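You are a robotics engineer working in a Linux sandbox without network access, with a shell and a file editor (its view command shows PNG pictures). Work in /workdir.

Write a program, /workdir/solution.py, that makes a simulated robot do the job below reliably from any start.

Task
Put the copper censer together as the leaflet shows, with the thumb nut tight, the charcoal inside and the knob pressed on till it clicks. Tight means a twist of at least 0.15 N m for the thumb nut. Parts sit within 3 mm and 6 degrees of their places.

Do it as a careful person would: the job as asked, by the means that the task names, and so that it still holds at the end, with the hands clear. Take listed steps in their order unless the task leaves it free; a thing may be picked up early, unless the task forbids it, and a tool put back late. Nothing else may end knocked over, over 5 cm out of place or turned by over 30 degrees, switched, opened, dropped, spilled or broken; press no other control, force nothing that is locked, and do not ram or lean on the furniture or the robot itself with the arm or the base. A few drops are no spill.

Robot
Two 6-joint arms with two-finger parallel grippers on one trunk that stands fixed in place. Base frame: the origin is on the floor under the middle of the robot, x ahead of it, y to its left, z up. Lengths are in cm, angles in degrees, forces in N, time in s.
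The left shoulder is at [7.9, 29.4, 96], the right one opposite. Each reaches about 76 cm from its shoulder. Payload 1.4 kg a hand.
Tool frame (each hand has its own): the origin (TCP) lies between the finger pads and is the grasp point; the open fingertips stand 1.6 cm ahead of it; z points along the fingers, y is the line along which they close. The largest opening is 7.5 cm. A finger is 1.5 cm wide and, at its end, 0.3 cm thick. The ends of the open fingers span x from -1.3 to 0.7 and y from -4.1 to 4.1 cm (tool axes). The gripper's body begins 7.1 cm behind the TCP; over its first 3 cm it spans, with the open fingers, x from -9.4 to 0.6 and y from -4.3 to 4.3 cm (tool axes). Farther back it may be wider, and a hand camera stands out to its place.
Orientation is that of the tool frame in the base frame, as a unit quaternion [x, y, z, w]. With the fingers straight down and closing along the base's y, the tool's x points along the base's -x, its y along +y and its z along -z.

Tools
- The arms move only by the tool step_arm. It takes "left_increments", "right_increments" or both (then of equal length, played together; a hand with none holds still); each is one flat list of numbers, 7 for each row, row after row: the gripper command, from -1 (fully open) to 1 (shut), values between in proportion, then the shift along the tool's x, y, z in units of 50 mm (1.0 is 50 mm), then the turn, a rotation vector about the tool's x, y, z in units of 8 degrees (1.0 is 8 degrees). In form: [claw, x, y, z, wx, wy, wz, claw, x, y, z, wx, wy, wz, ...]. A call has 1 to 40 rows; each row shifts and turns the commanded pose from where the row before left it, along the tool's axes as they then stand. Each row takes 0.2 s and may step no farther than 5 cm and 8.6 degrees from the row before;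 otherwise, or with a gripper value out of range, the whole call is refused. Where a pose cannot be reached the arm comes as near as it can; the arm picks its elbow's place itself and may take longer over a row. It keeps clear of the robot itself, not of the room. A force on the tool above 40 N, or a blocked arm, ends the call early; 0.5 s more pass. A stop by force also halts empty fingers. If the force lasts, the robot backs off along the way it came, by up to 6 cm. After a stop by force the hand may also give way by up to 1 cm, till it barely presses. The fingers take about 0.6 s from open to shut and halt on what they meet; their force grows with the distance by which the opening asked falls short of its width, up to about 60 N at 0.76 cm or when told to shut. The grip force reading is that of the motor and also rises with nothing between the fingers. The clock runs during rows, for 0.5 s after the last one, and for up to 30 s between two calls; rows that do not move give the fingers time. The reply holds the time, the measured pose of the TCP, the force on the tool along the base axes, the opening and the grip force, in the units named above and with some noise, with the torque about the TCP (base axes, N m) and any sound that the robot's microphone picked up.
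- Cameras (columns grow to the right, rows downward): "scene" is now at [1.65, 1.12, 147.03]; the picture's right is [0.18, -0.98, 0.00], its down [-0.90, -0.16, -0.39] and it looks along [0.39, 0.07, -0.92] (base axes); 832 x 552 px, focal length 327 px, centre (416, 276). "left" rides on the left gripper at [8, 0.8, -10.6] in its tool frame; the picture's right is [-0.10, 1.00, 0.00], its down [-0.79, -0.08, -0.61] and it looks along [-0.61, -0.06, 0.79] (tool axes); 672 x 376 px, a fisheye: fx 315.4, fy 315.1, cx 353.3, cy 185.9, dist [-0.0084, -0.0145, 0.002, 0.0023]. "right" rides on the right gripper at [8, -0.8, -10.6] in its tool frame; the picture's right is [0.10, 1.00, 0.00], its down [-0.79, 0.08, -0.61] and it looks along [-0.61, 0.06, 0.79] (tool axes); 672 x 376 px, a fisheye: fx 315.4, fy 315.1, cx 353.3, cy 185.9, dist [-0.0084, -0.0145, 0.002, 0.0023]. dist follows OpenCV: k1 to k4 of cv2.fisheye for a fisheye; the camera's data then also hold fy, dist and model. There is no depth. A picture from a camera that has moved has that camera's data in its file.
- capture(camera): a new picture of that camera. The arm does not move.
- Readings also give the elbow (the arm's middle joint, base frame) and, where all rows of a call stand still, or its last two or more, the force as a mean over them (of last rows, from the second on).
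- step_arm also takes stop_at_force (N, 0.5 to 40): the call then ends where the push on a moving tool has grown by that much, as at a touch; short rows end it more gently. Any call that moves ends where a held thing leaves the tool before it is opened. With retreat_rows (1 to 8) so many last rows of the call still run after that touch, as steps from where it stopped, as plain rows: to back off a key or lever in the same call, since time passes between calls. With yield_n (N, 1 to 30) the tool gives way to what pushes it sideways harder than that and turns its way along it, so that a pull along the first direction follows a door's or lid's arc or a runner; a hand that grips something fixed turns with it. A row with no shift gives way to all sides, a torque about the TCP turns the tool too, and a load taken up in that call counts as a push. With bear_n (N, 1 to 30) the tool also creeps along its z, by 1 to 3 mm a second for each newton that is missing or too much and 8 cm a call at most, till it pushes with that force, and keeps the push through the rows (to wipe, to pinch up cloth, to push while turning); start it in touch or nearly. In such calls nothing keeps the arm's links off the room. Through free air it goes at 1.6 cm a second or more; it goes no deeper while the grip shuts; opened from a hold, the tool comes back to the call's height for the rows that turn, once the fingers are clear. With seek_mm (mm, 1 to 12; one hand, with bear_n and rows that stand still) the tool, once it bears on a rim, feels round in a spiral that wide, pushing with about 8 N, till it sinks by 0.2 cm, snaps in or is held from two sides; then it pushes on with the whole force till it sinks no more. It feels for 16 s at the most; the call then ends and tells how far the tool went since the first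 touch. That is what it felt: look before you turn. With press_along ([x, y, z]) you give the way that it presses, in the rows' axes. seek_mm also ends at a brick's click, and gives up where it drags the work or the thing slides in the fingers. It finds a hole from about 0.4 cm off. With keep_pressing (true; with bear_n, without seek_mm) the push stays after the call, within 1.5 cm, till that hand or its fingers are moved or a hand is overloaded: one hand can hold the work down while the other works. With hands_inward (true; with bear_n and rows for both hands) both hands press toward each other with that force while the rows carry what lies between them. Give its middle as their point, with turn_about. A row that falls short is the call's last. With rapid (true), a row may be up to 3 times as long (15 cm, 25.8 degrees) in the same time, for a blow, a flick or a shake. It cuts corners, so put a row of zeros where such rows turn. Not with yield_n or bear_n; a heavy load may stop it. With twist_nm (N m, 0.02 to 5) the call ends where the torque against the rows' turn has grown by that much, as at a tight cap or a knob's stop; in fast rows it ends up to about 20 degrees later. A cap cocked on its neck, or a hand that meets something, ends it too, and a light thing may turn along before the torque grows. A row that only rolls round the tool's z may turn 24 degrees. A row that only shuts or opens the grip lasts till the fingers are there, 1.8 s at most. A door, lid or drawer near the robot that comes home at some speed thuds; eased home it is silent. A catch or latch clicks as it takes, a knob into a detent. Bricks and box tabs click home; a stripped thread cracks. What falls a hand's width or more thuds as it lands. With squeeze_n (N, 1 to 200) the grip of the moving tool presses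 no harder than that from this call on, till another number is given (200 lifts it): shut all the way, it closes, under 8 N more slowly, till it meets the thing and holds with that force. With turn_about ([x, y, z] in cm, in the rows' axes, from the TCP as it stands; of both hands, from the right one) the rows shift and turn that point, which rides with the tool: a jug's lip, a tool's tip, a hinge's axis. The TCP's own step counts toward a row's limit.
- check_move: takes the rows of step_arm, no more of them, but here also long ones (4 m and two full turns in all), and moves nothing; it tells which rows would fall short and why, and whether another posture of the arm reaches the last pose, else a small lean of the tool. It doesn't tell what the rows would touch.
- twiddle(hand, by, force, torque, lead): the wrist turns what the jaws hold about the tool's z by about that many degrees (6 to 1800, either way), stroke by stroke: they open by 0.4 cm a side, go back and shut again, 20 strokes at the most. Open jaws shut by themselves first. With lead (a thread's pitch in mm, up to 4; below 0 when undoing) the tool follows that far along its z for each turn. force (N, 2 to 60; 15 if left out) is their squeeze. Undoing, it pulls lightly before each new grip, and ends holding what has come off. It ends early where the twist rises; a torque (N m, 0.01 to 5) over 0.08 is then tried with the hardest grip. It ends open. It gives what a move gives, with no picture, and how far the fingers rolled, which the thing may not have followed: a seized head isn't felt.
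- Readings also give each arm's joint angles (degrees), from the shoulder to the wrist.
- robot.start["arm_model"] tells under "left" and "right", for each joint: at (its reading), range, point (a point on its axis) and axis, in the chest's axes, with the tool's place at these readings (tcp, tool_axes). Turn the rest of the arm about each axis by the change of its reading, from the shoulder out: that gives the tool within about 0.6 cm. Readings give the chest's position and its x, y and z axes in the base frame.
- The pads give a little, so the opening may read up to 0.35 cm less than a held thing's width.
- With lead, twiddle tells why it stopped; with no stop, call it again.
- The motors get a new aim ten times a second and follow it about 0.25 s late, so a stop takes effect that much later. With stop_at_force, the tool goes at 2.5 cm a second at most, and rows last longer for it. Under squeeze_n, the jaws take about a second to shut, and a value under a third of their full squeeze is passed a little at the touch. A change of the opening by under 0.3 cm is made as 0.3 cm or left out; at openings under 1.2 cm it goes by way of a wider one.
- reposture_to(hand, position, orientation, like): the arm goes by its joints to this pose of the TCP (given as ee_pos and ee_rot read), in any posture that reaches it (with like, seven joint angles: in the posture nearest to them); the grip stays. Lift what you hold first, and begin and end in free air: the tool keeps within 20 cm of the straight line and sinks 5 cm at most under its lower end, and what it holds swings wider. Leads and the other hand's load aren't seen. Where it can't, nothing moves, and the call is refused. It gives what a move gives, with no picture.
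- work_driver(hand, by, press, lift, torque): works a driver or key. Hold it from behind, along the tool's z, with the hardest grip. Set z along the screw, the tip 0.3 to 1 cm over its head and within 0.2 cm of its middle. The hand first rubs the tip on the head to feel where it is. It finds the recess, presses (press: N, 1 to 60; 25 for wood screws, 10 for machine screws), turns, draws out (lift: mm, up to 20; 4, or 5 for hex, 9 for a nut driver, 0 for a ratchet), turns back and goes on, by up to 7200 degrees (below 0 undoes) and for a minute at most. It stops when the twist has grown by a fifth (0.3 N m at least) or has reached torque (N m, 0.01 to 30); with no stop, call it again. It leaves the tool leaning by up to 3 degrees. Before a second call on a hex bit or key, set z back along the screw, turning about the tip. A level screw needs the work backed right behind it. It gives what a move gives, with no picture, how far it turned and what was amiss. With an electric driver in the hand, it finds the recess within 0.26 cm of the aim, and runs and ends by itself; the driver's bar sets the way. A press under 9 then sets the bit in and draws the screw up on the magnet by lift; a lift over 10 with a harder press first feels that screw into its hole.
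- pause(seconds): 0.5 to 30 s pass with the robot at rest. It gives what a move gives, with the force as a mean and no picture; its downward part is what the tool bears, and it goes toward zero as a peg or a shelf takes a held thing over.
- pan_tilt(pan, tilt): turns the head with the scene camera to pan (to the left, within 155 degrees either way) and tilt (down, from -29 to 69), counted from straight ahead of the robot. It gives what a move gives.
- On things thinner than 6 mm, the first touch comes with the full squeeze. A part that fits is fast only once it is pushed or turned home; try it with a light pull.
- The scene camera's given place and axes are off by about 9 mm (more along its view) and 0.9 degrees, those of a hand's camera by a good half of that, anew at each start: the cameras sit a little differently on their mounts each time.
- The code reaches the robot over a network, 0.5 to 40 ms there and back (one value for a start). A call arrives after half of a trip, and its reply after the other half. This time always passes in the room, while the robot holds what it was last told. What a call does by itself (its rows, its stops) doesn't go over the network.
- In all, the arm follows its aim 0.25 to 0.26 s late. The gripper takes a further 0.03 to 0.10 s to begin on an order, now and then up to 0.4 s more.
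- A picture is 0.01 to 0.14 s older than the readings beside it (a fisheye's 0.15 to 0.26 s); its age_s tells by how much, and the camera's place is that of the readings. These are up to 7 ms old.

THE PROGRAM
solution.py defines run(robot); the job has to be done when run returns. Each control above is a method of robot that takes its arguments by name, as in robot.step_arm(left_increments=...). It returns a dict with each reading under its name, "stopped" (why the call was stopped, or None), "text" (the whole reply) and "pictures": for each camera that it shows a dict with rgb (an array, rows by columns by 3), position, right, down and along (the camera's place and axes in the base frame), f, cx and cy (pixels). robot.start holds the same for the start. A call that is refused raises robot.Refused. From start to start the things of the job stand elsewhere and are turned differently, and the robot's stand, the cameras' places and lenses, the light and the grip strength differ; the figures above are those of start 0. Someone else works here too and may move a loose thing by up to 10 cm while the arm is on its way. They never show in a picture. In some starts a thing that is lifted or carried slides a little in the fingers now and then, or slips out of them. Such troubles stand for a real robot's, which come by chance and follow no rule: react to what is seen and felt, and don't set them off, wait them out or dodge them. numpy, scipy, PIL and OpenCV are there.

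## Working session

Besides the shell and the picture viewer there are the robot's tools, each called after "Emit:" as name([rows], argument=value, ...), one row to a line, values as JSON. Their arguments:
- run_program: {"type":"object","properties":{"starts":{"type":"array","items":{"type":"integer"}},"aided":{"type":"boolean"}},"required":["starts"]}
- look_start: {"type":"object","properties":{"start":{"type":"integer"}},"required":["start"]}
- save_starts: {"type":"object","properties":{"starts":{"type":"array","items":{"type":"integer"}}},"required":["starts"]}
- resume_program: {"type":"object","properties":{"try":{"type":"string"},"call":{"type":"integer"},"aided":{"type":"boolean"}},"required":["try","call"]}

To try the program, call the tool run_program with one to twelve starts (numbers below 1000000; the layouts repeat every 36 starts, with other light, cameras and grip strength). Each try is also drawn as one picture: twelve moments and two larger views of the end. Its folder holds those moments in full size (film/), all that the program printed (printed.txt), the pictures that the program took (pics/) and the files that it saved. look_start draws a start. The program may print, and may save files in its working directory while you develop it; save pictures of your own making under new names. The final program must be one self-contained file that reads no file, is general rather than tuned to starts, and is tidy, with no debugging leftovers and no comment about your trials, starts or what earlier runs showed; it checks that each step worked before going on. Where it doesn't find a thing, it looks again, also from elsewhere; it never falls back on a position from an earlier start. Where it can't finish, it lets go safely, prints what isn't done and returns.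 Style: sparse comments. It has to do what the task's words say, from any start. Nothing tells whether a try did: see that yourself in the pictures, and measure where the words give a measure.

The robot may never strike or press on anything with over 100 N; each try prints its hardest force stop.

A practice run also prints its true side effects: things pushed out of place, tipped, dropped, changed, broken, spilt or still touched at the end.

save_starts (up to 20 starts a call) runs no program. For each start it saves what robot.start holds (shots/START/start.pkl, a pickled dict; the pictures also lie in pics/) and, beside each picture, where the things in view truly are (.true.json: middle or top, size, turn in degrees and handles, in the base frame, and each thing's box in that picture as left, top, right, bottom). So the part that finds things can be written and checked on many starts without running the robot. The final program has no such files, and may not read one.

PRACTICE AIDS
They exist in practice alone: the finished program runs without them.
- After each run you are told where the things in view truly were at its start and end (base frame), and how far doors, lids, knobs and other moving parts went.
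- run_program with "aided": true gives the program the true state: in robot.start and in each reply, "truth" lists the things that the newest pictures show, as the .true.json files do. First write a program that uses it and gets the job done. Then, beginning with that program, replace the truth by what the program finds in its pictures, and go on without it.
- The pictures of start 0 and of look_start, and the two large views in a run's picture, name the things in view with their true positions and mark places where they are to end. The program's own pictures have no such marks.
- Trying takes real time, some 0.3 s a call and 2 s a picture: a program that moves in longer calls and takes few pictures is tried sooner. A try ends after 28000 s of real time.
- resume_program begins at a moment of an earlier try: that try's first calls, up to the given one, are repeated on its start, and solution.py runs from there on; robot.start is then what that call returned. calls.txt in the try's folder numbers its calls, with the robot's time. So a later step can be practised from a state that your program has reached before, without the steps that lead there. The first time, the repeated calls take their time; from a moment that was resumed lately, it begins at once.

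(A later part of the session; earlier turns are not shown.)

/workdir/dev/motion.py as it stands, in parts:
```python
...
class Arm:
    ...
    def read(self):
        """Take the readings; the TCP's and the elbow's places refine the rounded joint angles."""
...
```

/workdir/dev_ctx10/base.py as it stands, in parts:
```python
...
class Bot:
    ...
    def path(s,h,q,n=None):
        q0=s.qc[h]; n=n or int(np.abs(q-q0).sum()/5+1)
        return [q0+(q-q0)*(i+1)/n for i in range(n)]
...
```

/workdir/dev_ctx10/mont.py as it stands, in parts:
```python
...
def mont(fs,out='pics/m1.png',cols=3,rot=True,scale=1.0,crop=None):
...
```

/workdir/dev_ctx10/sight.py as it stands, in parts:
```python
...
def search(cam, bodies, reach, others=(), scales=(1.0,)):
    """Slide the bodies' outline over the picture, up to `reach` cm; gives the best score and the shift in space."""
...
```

Emit:
run_program(starts=[284,285,286,287,288,289,290,291,292,293,294,295], aided=false)

```text
start 284: the program ran to its end; ended at 877 s after 477 calls; force stops 0; side effects: none; picture: runs/045_start284/film.png
truly, at the start (base frame, cm): onyx censer foot middle [49.3, -2.3, 78.7], turned -26.0 degrees; turned stem middle [37.2, 25.1, 76.0], turned -97.0 degrees; brass ash dish middle [40.1, 10.9, 74.6], turned -162.0 degrees; copper bowl middle [57.2, 16.6, 76.5], turned -3.0 degrees; iron fire pan middle [41.2, -20.0, 75.6], turned 174.0 degrees; charcoal disc middle [51.2, -19.5, 74.6], turned -118.0 degrees; pierced lid middle [55.8, -30.7, 77.2], turned -43.0 degrees; thumb nut middle [34.1, -22.6, 74.7], turned -8.0 degrees; wooden knob middle [48.6, 15.1, 75.2], turned -136.0 degrees
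truly, at the end (base frame, cm): onyx censer foot middle [39.3, -2.4, 78.7], turned -70.0 degrees; copper bowl middle [39.3, -2.3, 83.2], turned -84.0 degrees; iron fire pan middle [39.3, -2.4, 84.1], turned -164.0 degrees; charcoal disc middle [39.2, -2.3, 85.8], turned -91.0 degrees; pierced lid middle [39.3, -2.3, 88.3], turned -2.0 degrees; wooden knob middle [39.3, -2.3, 91.9], turned -161.0 degrees
The censer is put together.

start 285: the program ran to its end; ended at 1227 s after 695 calls; force stops 0; side effects: none; picture: runs/045_start285/film.png
truly, at the start (base frame, cm): onyx censer foot middle [47.2, 9.0, 78.7], turned -63.0 degrees; turned stem middle [59.1, 2.0, 76.0], turned 124.0 degrees; brass ash dish middle [41.9, 29.2, 74.6], turned -97.0 degrees; copper bowl middle [60.2, 28.7, 76.5], turned -114.0 degrees; iron fire pan middle [57.6, -25.1, 75.6], turned 125.0 degrees; charcoal disc middle [60.0, -6.2, 74.6], turned -135.0 degrees; pierced lid middle [49.0, -7.7, 77.2], turned 160.0 degrees; thumb nut middle [58.7, 10.8, 74.7], turned 112.0 degrees; wooden knob middle [45.7, 22.7, 75.2], turned -170.0 degrees
truly, at the end (base frame, cm): onyx censer foot middle [42.8, 5.3, 78.7], turned 55.0 degrees; turned stem middle [42.8, 5.4, 78.4], turned -105.0 degrees; copper bowl middle [42.8, 5.4, 83.2], turned -19.0 degrees; iron fire pan middle [42.8, 5.4, 84.1], turned 162.0 degrees; charcoal disc middle [42.8, 5.3, 85.8], turned -74.0 degrees; pierced lid middle [42.8, 5.3, 88.3], turned 176.0 degrees; wooden knob middle [42.8, 5.3, 91.9], turned 166.0 degrees
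The censer is put together.

start 286: the program ran to its end; ended at 911 s after 486 calls; force stops 0; side effects: none; picture: runs/045_start286/film.png
truly, at the start (base frame, cm): onyx censer foot middle [44.4, -10.3, 78.7], turned 5.0 degrees; turned stem middle [62.4, 18.6, 76.0], turned 83.0 degrees; brass ash dish middle [53.3, 21.5, 74.6], turned -6.0 degrees; copper bowl middle [58.5, 3.0, 76.5], turned 26.0 degrees; iron fire pan middle [59.1, -30.5, 75.6], turned 92.0 degrees; charcoal disc middle [44.0, -34.4, 74.6], turned -137.0 degrees; pierced lid middle [48.4, -23.2, 77.2], turned 4.0 degrees; thumb nut middle [42.4, 8.1, 74.7], turned 47.0 degrees; wooden knob middle [45.2, 1.4, 75.2], turned -180.0 degrees
truly, at the end (base frame, cm): onyx censer foot middle [43.8, -8.9, 78.7], turned 177.0 degrees; turned stem middle [43.7, -8.9, 78.4], turned -139.0 degrees; brass ash dish middle [43.7, -8.9, 81.0], turned 125.0 degrees; copper bowl middle [43.7, -8.9, 83.2], turned -178.0 degrees; iron fire pan middle [43.8, -9.0, 84.1], turned 121.0 degrees; charcoal disc middle [43.8, -8.8, 85.8], turned -95.0 degrees; pierced lid middle [43.8, -8.9, 88.3], turned 20.0 degrees; wooden knob middle [43.8, -8.9, 91.9], turned -177.0 degrees
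The censer is put together.

start 287: the program ran to its end; ended at 487 s after 238 calls; force stops 0; side effects: none; picture: runs/045_start287/film.png
truly, at the start (base frame, cm): onyx censer foot middle [48.9, 7.0, 78.7], turned -2.0 degrees; turned stem middle [30.4, 32.6, 76.0], turned -103.0 degrees; brass ash dish middle [34.0, 19.8, 74.6], turned 95.0 degrees; copper bowl middle [40.0, 31.3, 76.5], turned 12.0 degrees; iron fire pan middle [51.0, -21.0, 75.6], turned -107.0 degrees; charcoal disc middle [42.5, -24.6, 74.6], turned 108.0 degrees; pierced lid middle [45.2, -10.4, 77.2], turned 98.0 degrees; thumb nut middle [31.7, -12.2, 74.7], turned -36.0 degrees; wooden knob middle [42.3, 19.0, 75.2], turned 63.0 degrees; leaflet middle [66.6, 3.3, 87.3], turned -90.0 degrees
truly, at the end (base frame, cm): onyx censer foot middle [35.2, 2.5, 78.7], turned -16.0 degrees; turned stem middle [35.2, 2.5, 78.4], turned -177.0 degrees; copper bowl middle [35.2, 2.5, 83.2], turned -31.0 degrees; iron fire pan middle [51.0, -21.0, 75.6], turned -107.0 degrees; charcoal disc middle [42.5, -24.6, 74.6], turned 108.0 degrees; pierced lid middle [45.2, -10.4, 77.2], turned 98.0 degrees; thumb nut middle [31.7, -12.2, 74.7], turned -36.0 degrees; wooden knob middle [42.3, 19.0, 75.2], turned 63.0 degrees
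Looking again: the bowl slipped out of the fingers.
Looking again: the bowl is not where it was.
Looking again: the bowl is not where it was.
Looking again: the bowl is not where it was.
Looking again: the bowl is not where it was.
Looking again: the bowl is not where it was.
Looking again: the bowl is not where it was.
Looking again: the bowl is not where it was.
Looking again: the bowl is not where it was.
Stopped: the bowl is not where it was.
Not done: put the bowl on the rod; start the thumb nut; tighten the thumb nut; stand the fire pan in the bowl; lay the charcoal on the pan; put the lid on; press the knob on.

start 288: the program ran to its end; ended at 1271 s after 743 calls; force stops 0; side effects: none; picture: runs/045_start288/film.png
truly, at the start (base frame, cm): onyx censer foot middle [55.6, 14.9, 78.7], turned 86.0 degrees; turned stem middle [44.8, 19.5, 76.0], turned -1.0 degrees; brass ash dish middle [36.1, 17.7, 74.6], turned 154.0 degrees; copper bowl middle [45.1, 30.5, 76.5], turned 70.0 degrees; iron fire pan middle [39.6, -17.7, 75.6], turned 86.0 degrees; charcoal disc middle [35.7, -3.3, 74.6], turned 47.0 degrees; pierced lid middle [52.1, -9.7, 77.2], turned -58.0 degrees; thumb nut middle [40.6, -11.6, 74.7], turned -116.0 degrees; wooden knob middle [39.8, 5.0, 75.2], turned 122.0 degrees
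truly, at the end (base frame, cm): onyx censer foot middle [43.0, 8.3, 78.7], turned 157.0 degrees; turned stem middle [43.0, 8.3, 78.4], turned 69.0 degrees; copper bowl middle [42.9, 8.3, 83.2], turned -124.0 degrees; iron fire pan middle [42.8, 8.3, 84.1], turned 118.0 degrees; charcoal disc middle [42.9, 8.2, 85.8], turned 67.0 degrees; pierced lid middle [43.0, 8.4, 88.3], turned -35.0 degrees; wooden knob middle [43.0, 8.4, 91.9], turned 127.0 degrees
Looking again: the bowl slipped out of the fingers.
Looking again: the fire pan slipped out of the fingers.
The censer is put together.

start 289: the program ran to its end; ended at 931 s after 505 calls; force stops 0; side effects: none; picture: runs/045_start289/film.png
truly, at the start (base frame, cm): onyx censer foot middle [47.8, 1.7, 78.7], turned -133.0 degrees; turned stem middle [35.6, 10.2, 76.0], turned -147.0 degrees; brass ash dish middle [39.8, 26.3, 74.6], turned -175.0 degrees; copper bowl middle [49.9, 18.0, 76.5], turned 3.0 degrees; iron fire pan middle [39.6, -17.8, 75.6], turned 17.0 degrees; charcoal disc middle [58.7, -10.5, 74.6], turned 128.0 degrees; pierced lid middle [61.9, -27.8, 77.2], turned 167.0 degrees; thumb nut middle [48.6, -10.8, 74.7], turned 46.0 degrees; wooden knob middle [36.4, 20.2, 75.2], turned 100.0 degrees
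truly, at the end (base frame, cm): onyx censer foot middle [42.1, -0.4, 78.7], turned 16.0 degrees; copper bowl middle [42.1, -0.3, 83.2], turned 126.0 degrees; iron fire pan middle [42.1, -0.3, 84.1], turned 37.0 degrees; charcoal disc middle [42.0, -0.2, 85.8], turned 147.0 degrees; pierced lid middle [42.1, -0.3, 88.3], turned -156.0 degrees; wooden knob middle [42.1, -0.3, 91.9], turned 78.0 degrees
Looking again: the charcoal is not where it was.
The censer is put together.

start 290: the program ran to its end; ended at 1037 s after 533 calls; force stops 0; side effects: none; picture: runs/045_start290/film.png
truly, at the start (base frame, cm): onyx censer foot middle [48.2, -11.9, 78.7], turned 51.0 degrees; turned stem middle [53.5, 9.9, 76.0], turned 176.0 degrees; brass ash dish middle [36.4, 22.3, 74.6], turned -167.0 degrees; copper bowl middle [49.0, 21.4, 76.5], turned -156.0 degrees; iron fire pan middle [36.0, -33.2, 75.6], turned -20.0 degrees; charcoal disc middle [36.3, -16.2, 74.6], turned -68.0 degrees; pierced lid middle [51.8, -31.0, 77.2], turned -161.0 degrees; thumb nut middle [34.3, 12.8, 74.7], turned -27.0 degrees; wooden knob middle [45.7, 2.3, 75.2], turned -45.0 degrees
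truly, at the end (base frame, cm): onyx censer foot middle [40.3, -8.0, 78.7], turned 179.0 degrees; turned stem middle [40.3, -7.9, 78.4], turned -83.0 degrees; copper bowl middle [40.3, -7.9, 83.2], turned -68.0 degrees; iron fire pan middle [40.3, -7.9, 84.1], turned 19.0 degrees; pierced lid middle [40.3, -8.0, 88.3], turned -127.0 degrees; thumb nut middle [40.3, -8.0, 83.2], turned -20.0 degrees; wooden knob middle [40.3, -8.0, 91.9], turned -26.0 degrees
Looking again: the foot is not where it was.
Looking again: the foot slipped out of the fingers.
Looking again: the thumb nut slipped out of the fingers.
The censer is put together.

start 291: the program ran to its end; ended at 478 s after 244 calls; force stops 0; side effects: censer bowl on the floor; picture: runs/045_start291/film.png
truly, at the start (base frame, cm): onyx censer foot middle [36.1, -10.6, 78.7], turned -33.0 degrees; turned stem middle [32.2, 4.8, 76.0], turned 16.0 degrees; brass ash dish middle [34.1, 18.5, 74.6], turned 113.0 degrees; copper bowl middle [51.1, -4.7, 76.5], turned 179.0 degrees; iron fire pan middle [30.3, -26.3, 75.6], turned -91.0 degrees; charcoal disc middle [56.6, -30.5, 74.6], turned 24.0 degrees; pierced lid middle [31.5, -36.9, 77.2], turned 177.0 degrees; thumb nut middle [41.9, 12.6, 74.7], turned 119.0 degrees; wooden knob middle [53.5, 6.0, 75.2], turned 177.0 degrees
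truly, at the end (base frame, cm): onyx censer foot middle [33.2, -6.0, 78.7], turned -32.0 degrees; turned stem middle [33.2, -6.0, 78.4], turned 30.0 degrees; brass ash dish middle [33.2, -6.0, 81.0], turned 120.0 degrees; copper bowl middle [-8.5, 26.5, 3.0], turned 172.0 degrees; iron fire pan middle [30.3, -26.3, 75.6], turned -91.0 degrees; charcoal disc middle [56.6, -30.5, 74.6], turned 24.0 degrees; pierced lid middle [31.5, -36.9, 77.2], turned 177.0 degrees; thumb nut middle [41.9, 12.6, 74.7], turned 119.0 degrees; wooden knob middle [53.5, 6.0, 75.2], turned 177.0 degrees
Looking again: the bowl slipped out of the fingers.
Looking again: the bowl is not where it was.
Looking again: the bowl is not where it was.
Looking again: the bowl is not where it was.
Looking again: the bowl is not where it was.
Looking again: the bowl is not where it was.
Looking again: the bowl is not where it was.
Looking again: the bowl is not where it was.
Looking again: the bowl is not where it was.
Stopped: the bowl is not where it was.
Not done: put the bowl on the rod; start the thumb nut; tighten the thumb nut; stand the fire pan in the bowl; lay the charcoal on the pan; put the lid on; press the knob on.

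start 292: the program ran to its end; ended at 923 s after 496 calls; force stops 0; side effects: none; picture: runs/045_start292/film.png
truly, at the start (base frame, cm): onyx censer foot middle [54.3, 2.7, 78.7], turned 172.0 degrees; turned stem middle [38.9, 24.7, 76.0], turned 72.0 degrees; brass ash dish middle [42.4, 13.0, 74.6], turned -45.0 degrees; copper bowl middle [52.1, 31.0, 76.5], turned -42.0 degrees; iron fire pan middle [36.9, -12.9, 75.6], turned -149.0 degrees; charcoal disc middle [37.8, 2.9, 74.6], turned -87.0 degrees; pierced lid middle [48.9, -14.8, 77.2], turned 85.0 degrees; thumb nut middle [58.0, -29.7, 74.7], turned 32.0 degrees; wooden knob middle [51.3, 13.8, 75.2], turned -55.0 degrees; leaflet middle [72.7, 0.0, 87.3], turned -88.0 degrees
truly, at the end (base frame, cm): onyx censer foot middle [39.1, 1.5, 78.7], turned -116.0 degrees; copper bowl middle [39.1, 1.5, 83.2], turned -2.0 degrees; iron fire pan middle [39.1, 1.6, 84.1], turned -135.0 degrees; charcoal disc middle [39.1, 1.6, 85.8], turned -90.0 degrees; pierced lid middle [39.0, 1.6, 88.3], turned 109.0 degrees; wooden knob middle [39.0, 1.6, 91.9], turned -77.0 degrees
The censer is put together.

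start 293: the program ran to its end; ended at 896 s after 478 calls; force stops 0; side effects: none; picture: runs/045_start293/film.png
truly, at the start (base frame, cm): onyx censer foot middle [52.0, -3.7, 78.7], turned -25.0 degrees; turned stem middle [53.7, 12.3, 76.0], turned 73.0 degrees; brass ash dish middle [37.8, 16.8, 74.6], turned 8.0 degrees; copper bowl middle [57.0, 22.9, 76.5], turned -151.0 degrees; iron fire pan middle [56.6, -31.0, 75.6], turned 55.0 degrees; charcoal disc middle [40.7, -32.7, 74.6], turned -111.0 degrees; pierced lid middle [46.1, -21.3, 77.2], turned -88.0 degrees; thumb nut middle [35.4, -3.4, 74.7], turned -102.0 degrees; wooden knob middle [36.0, 8.6, 75.2], turned -144.0 degrees
truly, at the end (base frame, cm): onyx censer foot middle [39.3, -3.8, 78.7], turned 113.0 degrees; turned stem middle [39.3, -3.7, 78.4], turned 177.0 degrees; brass ash dish middle [39.2, -3.7, 81.0], turned 114.0 degrees; copper bowl middle [39.2, -3.7, 83.2], turned -64.0 degrees; charcoal disc middle [39.1, -3.8, 85.8], turned -69.0 degrees; pierced lid middle [39.3, -3.6, 88.3], turned -61.0 degrees; thumb nut middle [39.3, -3.8, 83.2], turned -15.0 degrees; wooden knob middle [39.3, -3.6, 91.9], turned -158.0 degrees
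The censer is put together.

start 294: the program ran to its end; ended at 1163 s after 658 calls; force stops 0; side effects: none; picture: runs/045_start294/film.png
truly, at the start (base frame, cm): onyx censer foot middle [50.1, -5.1, 78.7], turned -104.0 degrees; turned stem middle [48.4, 13.4, 76.0], turned -133.0 degrees; brass ash dish middle [42.6, 23.4, 74.6], turned 171.0 degrees; copper bowl middle [63.2, 22.2, 76.5], turned -176.0 degrees; iron fire pan middle [39.7, -22.4, 75.6], turned 150.0 degrees; charcoal disc middle [49.1, -35.8, 74.6], turned 26.0 degrees; pierced lid middle [53.8, -21.3, 77.2], turned -90.0 degrees; thumb nut middle [44.8, 7.3, 74.7], turned -31.0 degrees; wooden knob middle [39.6, 2.3, 75.2], turned 10.0 degrees; leaflet middle [73.0, -6.7, 87.3], turned -90.0 degrees
truly, at the end (base frame, cm): onyx censer foot middle [44.7, -9.8, 78.7], turned 20.0 degrees; turned stem middle [44.7, -9.8, 78.4], turned -30.0 degrees; brass ash dish middle [44.7, -9.8, 81.0], turned -103.0 degrees; copper bowl middle [44.7, -9.8, 83.2], turned -97.0 degrees; charcoal disc middle [44.7, -9.7, 85.8], turned 61.0 degrees; pierced lid middle [44.6, -9.7, 88.3], turned -73.0 degrees; thumb nut middle [44.7, -9.8, 83.2], turned 36.0 degrees; wooden knob middle [44.6, -9.7, 91.9], turned -6.0 degrees
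Looking again: the stem is not where it was.
Looking again: the charcoal does not come to the middle.
The censer is put together.

start 295: the program ran to its end; ended at 1352 s after 756 calls; force stops 0; side effects: none; picture: runs/045_start295/film.png
truly, at the start (base frame, cm): onyx censer foot middle [56.4, -22.4, 78.7], turned -162.0 degrees; turned stem middle [45.3, 4.9, 76.0], turned 86.0 degrees; brass ash dish middle [46.7, 20.2, 74.6], turned 101.0 degrees; copper bowl middle [62.3, 6.2, 76.5], turned -88.0 degrees; iron fire pan middle [65.1, -3.7, 75.6], turned 3.0 degrees; charcoal disc middle [54.3, -38.7, 74.6], turned 136.0 degrees; pierced lid middle [49.1, -5.2, 77.2], turned 107.0 degrees; thumb nut middle [48.5, 11.6, 74.7], turned -19.0 degrees; wooden knob middle [56.2, 16.1, 75.2], turned -5.0 degrees
truly, at the end (base frame, cm): onyx censer foot middle [52.0, -12.4, 78.7], turned -78.0 degrees; turned stem middle [52.0, -12.4, 78.4], turned 135.0 degrees; brass ash dish middle [52.1, -12.4, 81.0], turned 131.0 degrees; copper bowl middle [52.0, -12.4, 83.2], turned -54.0 degrees; pierced lid middle [52.1, -12.4, 88.3], turned 99.0 degrees; wooden knob middle [52.1, -12.4, 91.9], turned -38.0 degrees
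Looking again: the ash dish slipped out of the fingers.
Looking again: the charcoal slipped out of the fingers.
The censer is put together.
```

View /workdir/runs/045_start287/film.png

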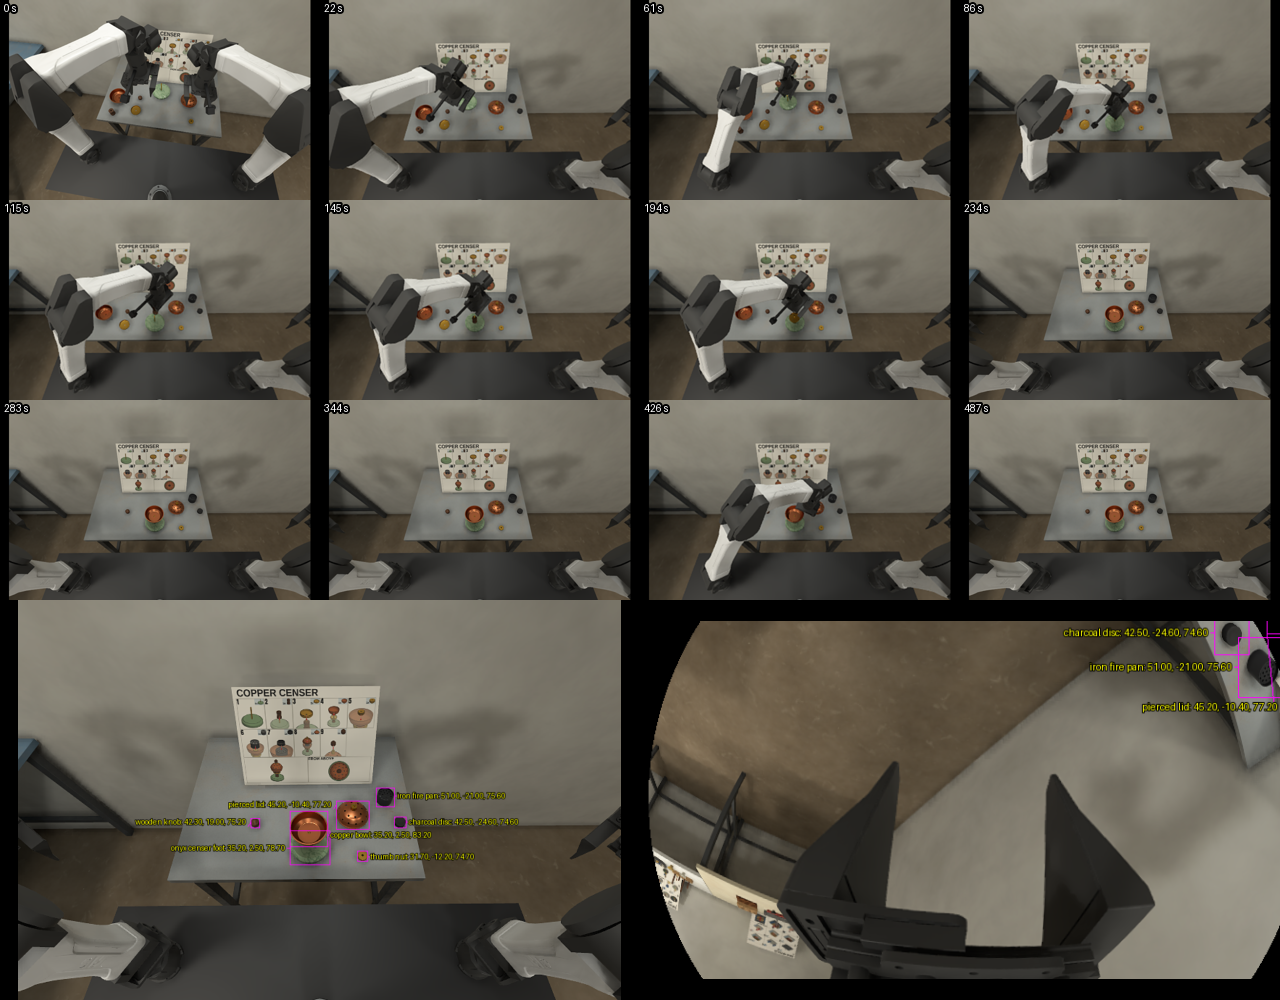

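View /workdir/runs/045_start291/film.png

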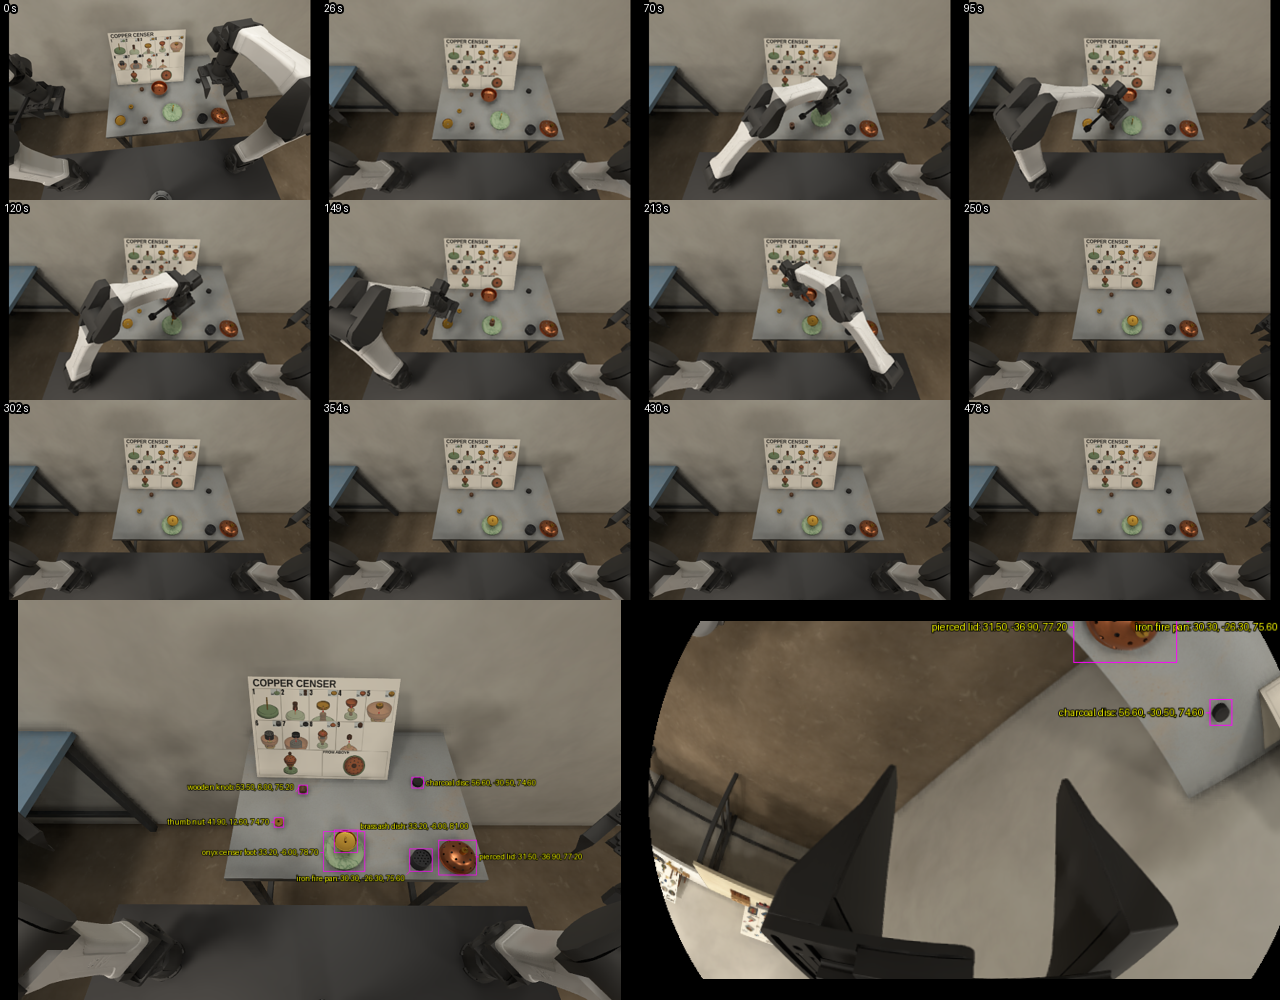

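```bash
cd /workdir; ls runs/045_start287 runs/045_start287/pics | head -40; sed -n 150,240p runs/045_start287/calls.txt | cut -c1-200
```

```text
runs/045_start287:
calls.txt
film
film.png
pics
printed.txt
solution.py

runs/045_start287/pics:
000_left.json
000_left.png
000_right.json
000_right.png
000_scene.json
000_scene.png
006_scene.json
006_scene.png
010_left.json
010_left.png
016_right.json
016_right.png
022_left.json
022_left.png
025_left.json
025_left.png
030_left.json
030_left.png
037_left.json
037_left.png
041_left.json
041_left.png
047_left.json
047_left.png
055_left.json
055_left.png
059_left.json
059_left.png
064_left.json
064_left.png
067_left.json
150 258.5 s pan_tilt
151 258.5 s capture
152 268.6 s step_arm
153 269.6 s pause
154 269.7 s capture
155 272.4 s step_arm
156 273.8 s step_arm
157 274.9 s step_arm
158 276.2 s step_arm
159 281.8 s step_arm
160 282.9 s pan_tilt
161 282.9 s capture
162 293.1 s step_arm
163 294.1 s pause
164 294.2 s capture
165 296.9 s step_arm
166 298.2 s step_arm
167 299.4 s step_arm
168 300.7 s step_arm
169 306.3 s step_arm
170 307.3 s pan_tilt
171 307.3 s capture
172 318.8 s step_arm
173 319.8 s pause
174 319.8 s capture
175 328.6 s step_arm
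176 329.6 s pause
177 329.6 s capture
178 330.9 s step_arm
179 332.4 s step_arm
180 333.6 s step_arm
181 334.9 s step_arm
182 342.7 s step_arm
183 343.7 s pan_tilt
184 343.8 s capture
185 354.0 s step_arm
186 355.0 s pause
187 355.0 s capture
188 357.8 s step_arm
189 359.2 s step_arm
190 360.3 s step_arm
191 361.6 s step_arm
192 367.0 s step_arm
193 368.0 s pan_tilt
194 368.1 s capture
195 378.1 s step_arm
196 379.1 s pause
197 379.1 s capture
198 388.0 s step_arm
199 389.1 s pause
200 389.1 s capture
201 390.4 s step_arm
202 391.7 s step_arm
203 392.8 s step_arm
204 394.2 s step_arm
205 402.8 s step_arm
206 403.8 s pan_tilt
207 403.8 s capture
208 414.5 s step_arm
209 415.6 s pause
210 415.6 s capture
211 423.1 s step_arm
212 424.1 s pause
213 424.2 s capture
214 425.5 s step_arm
215 427.1 s step_arm
216 428.2 s step_arm
217 429.6 s step_arm
218 437.9 s step_arm
219 439.0 s pan_tilt
220 439.0 s capture
221 449.0 s step_arm
222 450.0 s pause
223 450.0 s capture
224 452.6 s step_arm
225 453.9 s step_arm
226 455.1 s step_arm
227 456.4 s step_arm
228 462.0 s step_arm
229 463.0 s pan_tilt
230 463.1 s capture
231 473.6 s step_arm
232 474.6 s pause
233 474.6 s capture
234 477.5 s step_arm
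235 478.8 s step_arm
236 480.0 s step_arm
237 481.3 s step_arm
238 486.9 s step_arm
```

```bash
cd /workdir; sed -n 105,150p runs/045_start287/calls.txt | tr '\n' ';'; echo; ls runs/045_start287/pics/*.png | xargs -n1 basename | tr '\n' ' '; echo; echo; sed -n 100,150p runs/045_start291/calls.txt | tr '\n' ';'; echo; ls runs/045_start291/pics/*.png | xargs -n1 basename | tr '\n' ' '; cat dev/mont.py; ls runs/045_start291/film
```

```text
105 183.0 s pause;106 183.0 s capture;107 184.2 s step_arm;108 186.0 s step_arm;109 187.0 s pause;110 187.0 s capture;111 188.4 s step_arm;112 190.0 s step_arm;113 191.9 s step_arm;114 192.9 s step_arm;115 194.4 s step_arm;116 195.5 s pause;117 195.5 s capture;118 201.8 s step_arm;119 202.8 s pause;120 202.9 s capture;121 204.9 s step_arm;122 206.0 s pause;123 206.0 s capture;124 207.9 s step_arm;125 208.9 s pause;126 208.9 s capture;127 211.0 s step_arm;128 212.3 s step_arm;129 213.4 s pause;130 213.4 s capture;131 218.3 s step_arm;132 219.4 s pause;133 219.4 s capture;134 222.2 s step_arm;135 223.3 s step_arm;136 224.9 s step_arm;137 226.0 s step_arm;138 227.3 s step_arm;139 232.5 s step_arm;140 233.6 s pan_tilt;141 233.6 s capture;142 244.2 s step_arm;143 245.2 s pause;144 245.2 s capture;145 248.3 s step_arm;146 249.6 s step_arm;147 250.8 s step_arm;148 252.1 s step_arm;149 257.5 s step_arm;150 258.5 s pan_tilt;
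000_left.png 000_right.png 000_scene.png 006_scene.png 010_left.png 016_right.png 022_left.png 025_left.png 030_left.png 037_left.png 041_left.png 047_left.png 055_left.png 059_left.png 064_left.png 067_left.png 072_left.png 076_left.png 079_left.png 088_left.png 093_left.png 100_left.png 103_left.png 107_left.png 110_left.png 115_left.png 118_left.png 121_left.png 129_left.png 134_left.png 142_left.png 145_left.png 149_left.png 152_left.png 156_left.png 160_left.png 169_scene.png 172_left.png 180_scene.png 183_left.png 191_scene.png 194_left.png 202_scene.png 205_left.png 209_left.png 216_scene.png 219_left.png 227_scene.png 230_left.png 234_left.png 241_scene.png 244_left.png 247_left.png 255_scene.png 258_left.png 266_scene.png 269_left.png 

100 160.1 s capture;101 165.1 s step_arm;102 166.1 s pause;103 166.2 s capture;104 168.2 s step_arm;105 169.2 s pause;106 169.3 s capture;107 171.6 s step_arm;108 173.8 s step_arm;109 175.9 s step_arm;110 178.3 s step_arm;111 179.3 s pause;112 179.4 s capture;113 180.5 s step_arm;114 182.3 s step_arm;115 183.2 s step_arm;116 184.2 s step_arm;117 185.1 s step_arm;118 186.1 s step_arm;119 187.1 s pause;120 187.1 s capture;121 188.9 s step_arm;122 190.5 s step_arm;123 192.2 s step_arm;124 194.0 s step_arm;125 195.0 s pause;126 195.0 s capture;127 201.7 s step_arm;128 209.9 s step_arm;129 211.0 s pause;130 211.0 s capture;131 212.9 s step_arm;132 213.9 s pause;133 213.9 s capture;134 215.6 s step_arm;135 216.6 s pause;136 216.6 s capture;137 218.9 s step_arm;138 221.1 s step_arm;139 223.0 s step_arm;140 224.3 s step_arm;141 225.4 s pause;142 225.4 s capture;143 229.7 s step_arm;144 230.7 s pause;145 230.8 s capture;146 233.6 s step_arm;147 234.6 s pause;148 234.7 s capture;149 237.5 s step_arm;150 238.7 s step_arm;
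000_left.png 000_right.png 000_scene.png 005_scene.png 009_left.png 016_right.png 022_left.png 025_left.png 030_left.png 041_left.png 045_left.png 049_left.png 060_left.png 064_left.png 069_left.png 072_left.png 078_left.png 082_left.png 085_left.png 094_left.png 099_left.png 107_left.png 111_left.png 114_left.png 117_left.png 122_left.png 126_left.png 129_left.png 136_left.png 145_left.png 151_left.png 156_right.png 160_right.png 163_right.png 170_right.png 173_right.png 176_right.png 186_scene.png 189_right.png 197_scene.png 200_right.png 208_scene.png 211_right.png 219_scene.png 222_right.png 230_scene.png 233_right.png 241_scene.png 244_right.png 252_scene.png 255_right.png 263_scene.png 266_right.png 274_scene.png 277_right.png import sys,glob
from PIL import Image, ImageDraw
def mont(fs,out='pics/m1.png',cols=3,rot=True,scale=1.0,crop=None):
    ims=[]
    for f in fs:
        im=Image.open(f).convert('RGB')
        if crop: im=im.crop(crop)
        if rot and 'scene' not in f: im=im.rotate(180)
        if scale!=1: im=im.resize((int(im.width*scale),int(im.height*scale)),Image.LANCZOS)
        ImageDraw.Draw(im).text((3,3),f.split('/')[-1],fill=(255,255,0))
        ims.append(im)
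    w=max(i.width for i in ims);h=max(i.height for i in ims)
    W=Image.new('RGB',(w*min(cols,len(ims)),h*((len(ims)+cols-1)//cols)))
    for k,i in enumerate(ims): W.paste(i,((k%cols)*w,(k//cols)*h))
    W.save(out)
if __name__=='__main__':
    mont(sys.argv[1:],rot=False)
00_0s.png
01_26s.png
02_70s.png
03_95s.png
04_120s.png
05_149s.png
06_213s.png
07_250s.png
08_302s.png
09_354s.png
10_430s.png
11_478s.png
```

```bash
cd /workdir; python3 - <<'EOF'
import sys; sys.path.insert(0,'dev')
from mont import mont
mont([f'runs/045_start287/pics/{n}.png' for n in '152_left 156_left 160_left 172_left 205_left 209_left'.split()],out='pics/m1.png',cols=2,rot=False)
mont([f'runs/045_start291/pics/{n}.png' for n in '163_right 170_right 173_right 176_right 189_right 200_right'.split()],out='pics/m2.png',cols=2,rot=False)
EOF
```

```text
(no output)
```

View /workdir/pics/m1.png

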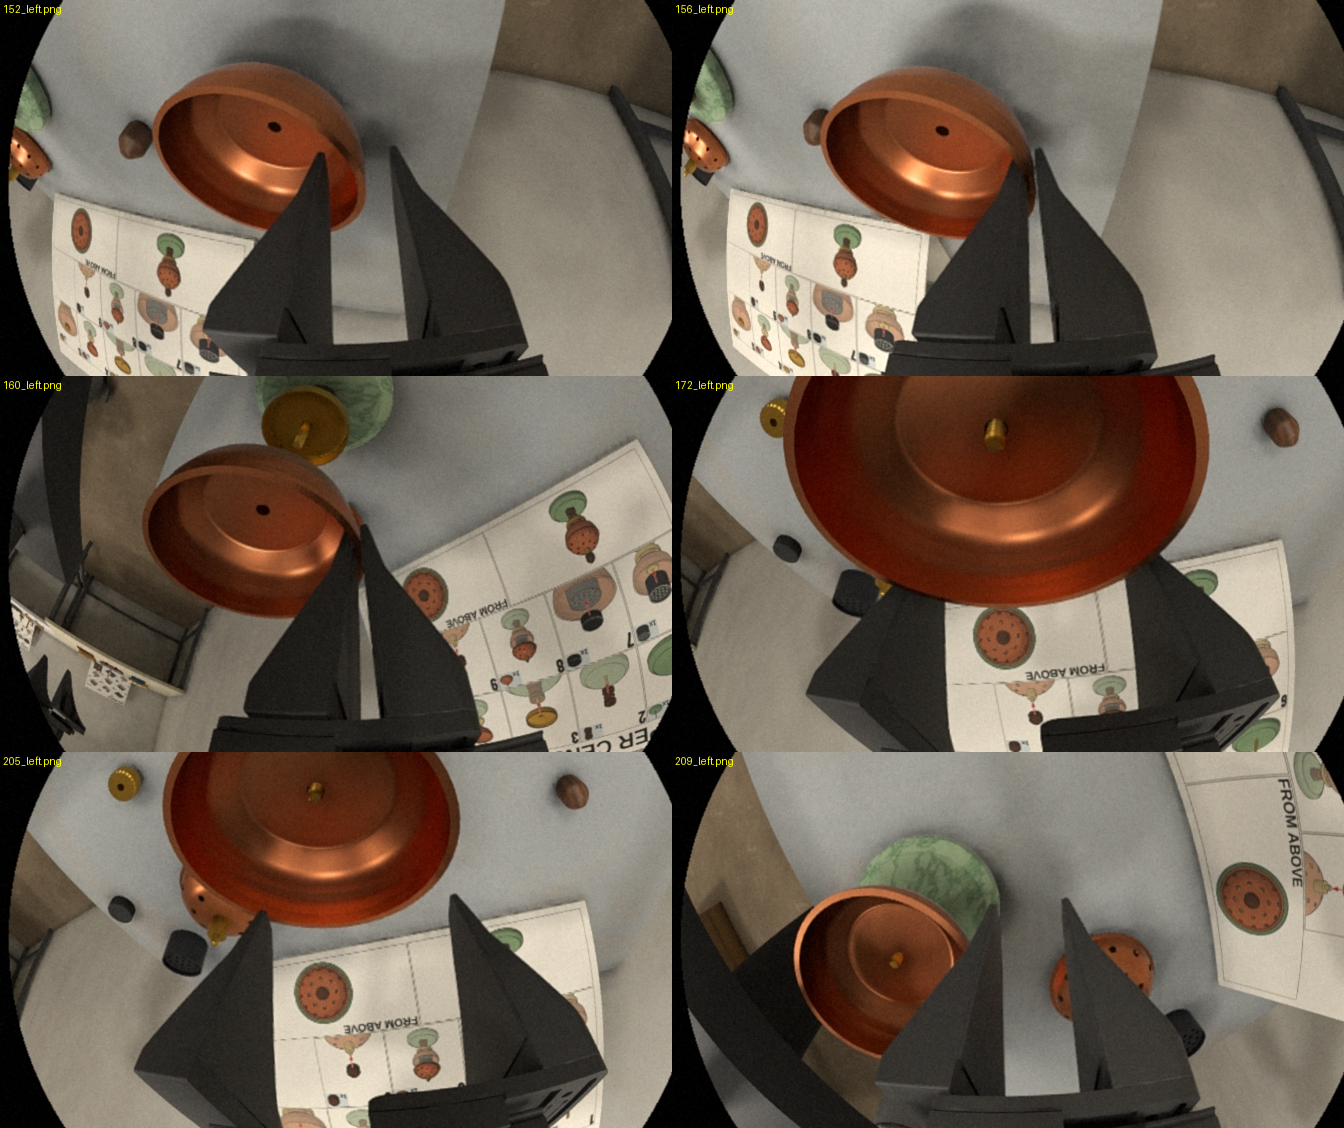

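View /workdir/pics/m2.png

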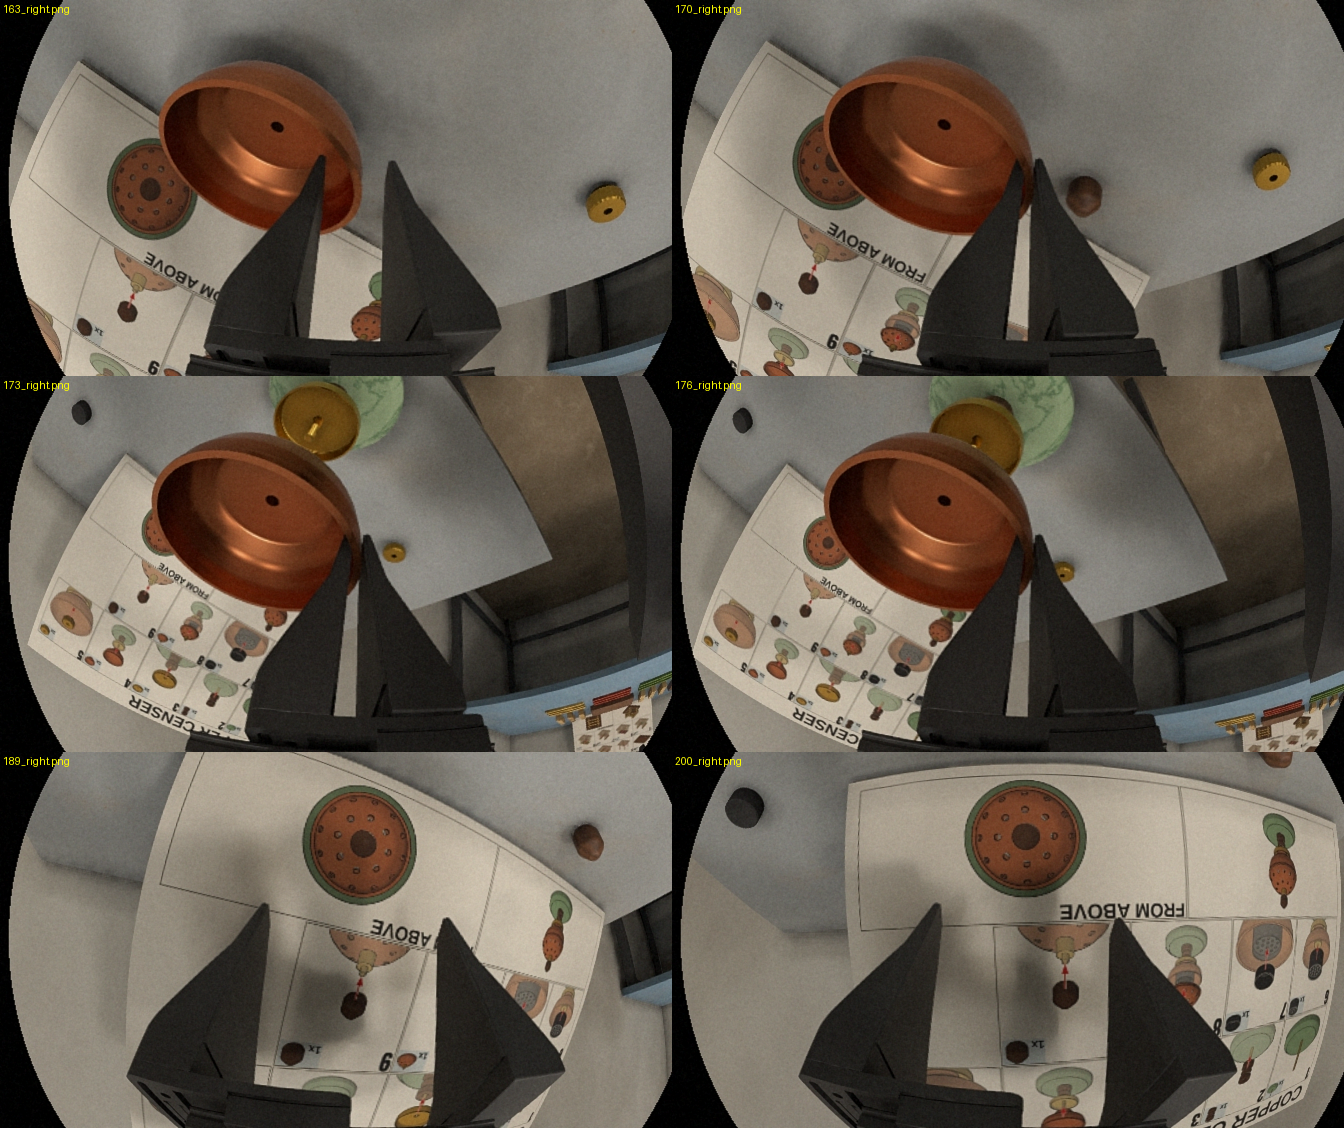

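```bash
cd /workdir; cat > dev/t41.py <<'EOF'
import glob,re
for d in sorted(glob.glob('runs/0[34]*')):
    try: L=open(d+'/dbg.txt').read().splitlines()
    except: continue
    calls={}
    for l in open(d+'/calls.txt'):
        w=l.split()
        if w and w[0].isdigit(): calls[int(w[0])]=float(w[1])
    g=None; look=None; holds=[]
    for l in L:
        w=l.split()
        if not w or not w[0].isdigit(): continue
        n=int(w[0])
        if ' width ' in l and 'moved' in l: g=n; look=None; holds=[]
        if 'LOOK' in l and 'held' in l: look=l
        if l.split()[1]=='hold': holds.append(l)
        if 'slipped out' in l and g:
            m=re.search(r'at \[([^\]]*)\].*rel-foot est \[([^\]]*)\]',look or '')
            print(d[5:],n,l.split('the ')[1][:10],'calls since grip',n-g,'t',round(calls.get(n,0)-calls.get(g,0),1), m and (m.group(1).split()[2],m.group(2)))
            g=None
EOF
python3 dev/t41.py
```

```text
030_start108 127 ash dish s calls since grip 5 t 6.2 ('75.94', '-6.75  9.19')
030_start108 185 bowl slipp calls since grip 4 t 4.2 ('76.22', ' 2.41 21.38')
031_start110 218 thumb nut  calls since grip 4 t 4.4 ('76.19', '-10.99  22.01')
031_start139 96 ash dish s calls since grip 4 t 4.4 ('75.86', '-0.18 10.58')
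032_start152 28 fire pan s calls since grip 4 t 5.5 ('76.14', '-13.39   0.53')
032_start156 448 fire pan s calls since grip 4 t 5.6 ('84.68', '-0.18 -0.35')
032_start165 766 fire pan s calls since grip 89 t 131.5 ('83.2', ' 0.04 -0.1 ')
033_start156 27 foot slipp calls since grip 5 t 7.0 None
033_start159 138 ash dish s calls since grip 21 t 25.8 ('84.26', '-0.16  0.05')
033_start165 221 thumb nut  calls since grip 4 t 5.2 ('75.55', '  8.56 -20.44')
033_start211 194 thumb nut  calls since grip 4 t 5.1 ('75.95', '  0.07 -19.1 ')
034_start234 418 fire pan s calls since grip 5 t 7.7 ('79.', '-14.04 -21.52')
036_start165 22 foot slipp calls since grip 1 t 1.4 None
036_start245 220 thumb nut  calls since grip 4 t 5.2 ('75.92', ' -4.74 -23.51')
037_start257 180 bowl slipp calls since grip 4 t 7.9 ('76.61', '17.35 26.49')
037_start258 217 bowl slipp calls since grip 1 t 1.4 None
039_start257 92 bowl slipp calls since grip 4 t 9.2 ('75.93', ' 5.47 24.18')
040_start261 130 bowl slipp calls since grip 4 t 4.9 ('76.03', '-12.93   0.86')
040_start261 155 bowl slipp calls since grip 4 t 5.0 ('76.7', '-10.25   6.7 ')
040_start261 216 bowl slipp calls since grip 4 t 7.0 ('75.87', ' -5.18 -21.36')
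040_start263 94 ash dish s calls since grip 1 t 1.4 None
040_start263 228 thumb nut  calls since grip 4 t 4.6 ('76.23', ' -6.87 -24.17')
040_start267 322 fire pan s calls since grip 1 t 1.6 None
044_start272 138 ash dish s calls since grip 4 t 5.8 ('75.89', '-2.24 24.29')
044_start273 309 fire pan s calls since grip 4 t 6.3 ('75.89', '  0.36 -23.29')
044_start276 520 lid slippe calls since grip 4 t 4.4 ('76.52', ' 13.8  -29.26')
044_start276 553 lid slippe calls since grip 2 t 2.4 None
044_start282 364 fire pan s calls since grip 4 t 5.6 ('76.17', ' -3.77 -47.79')
```

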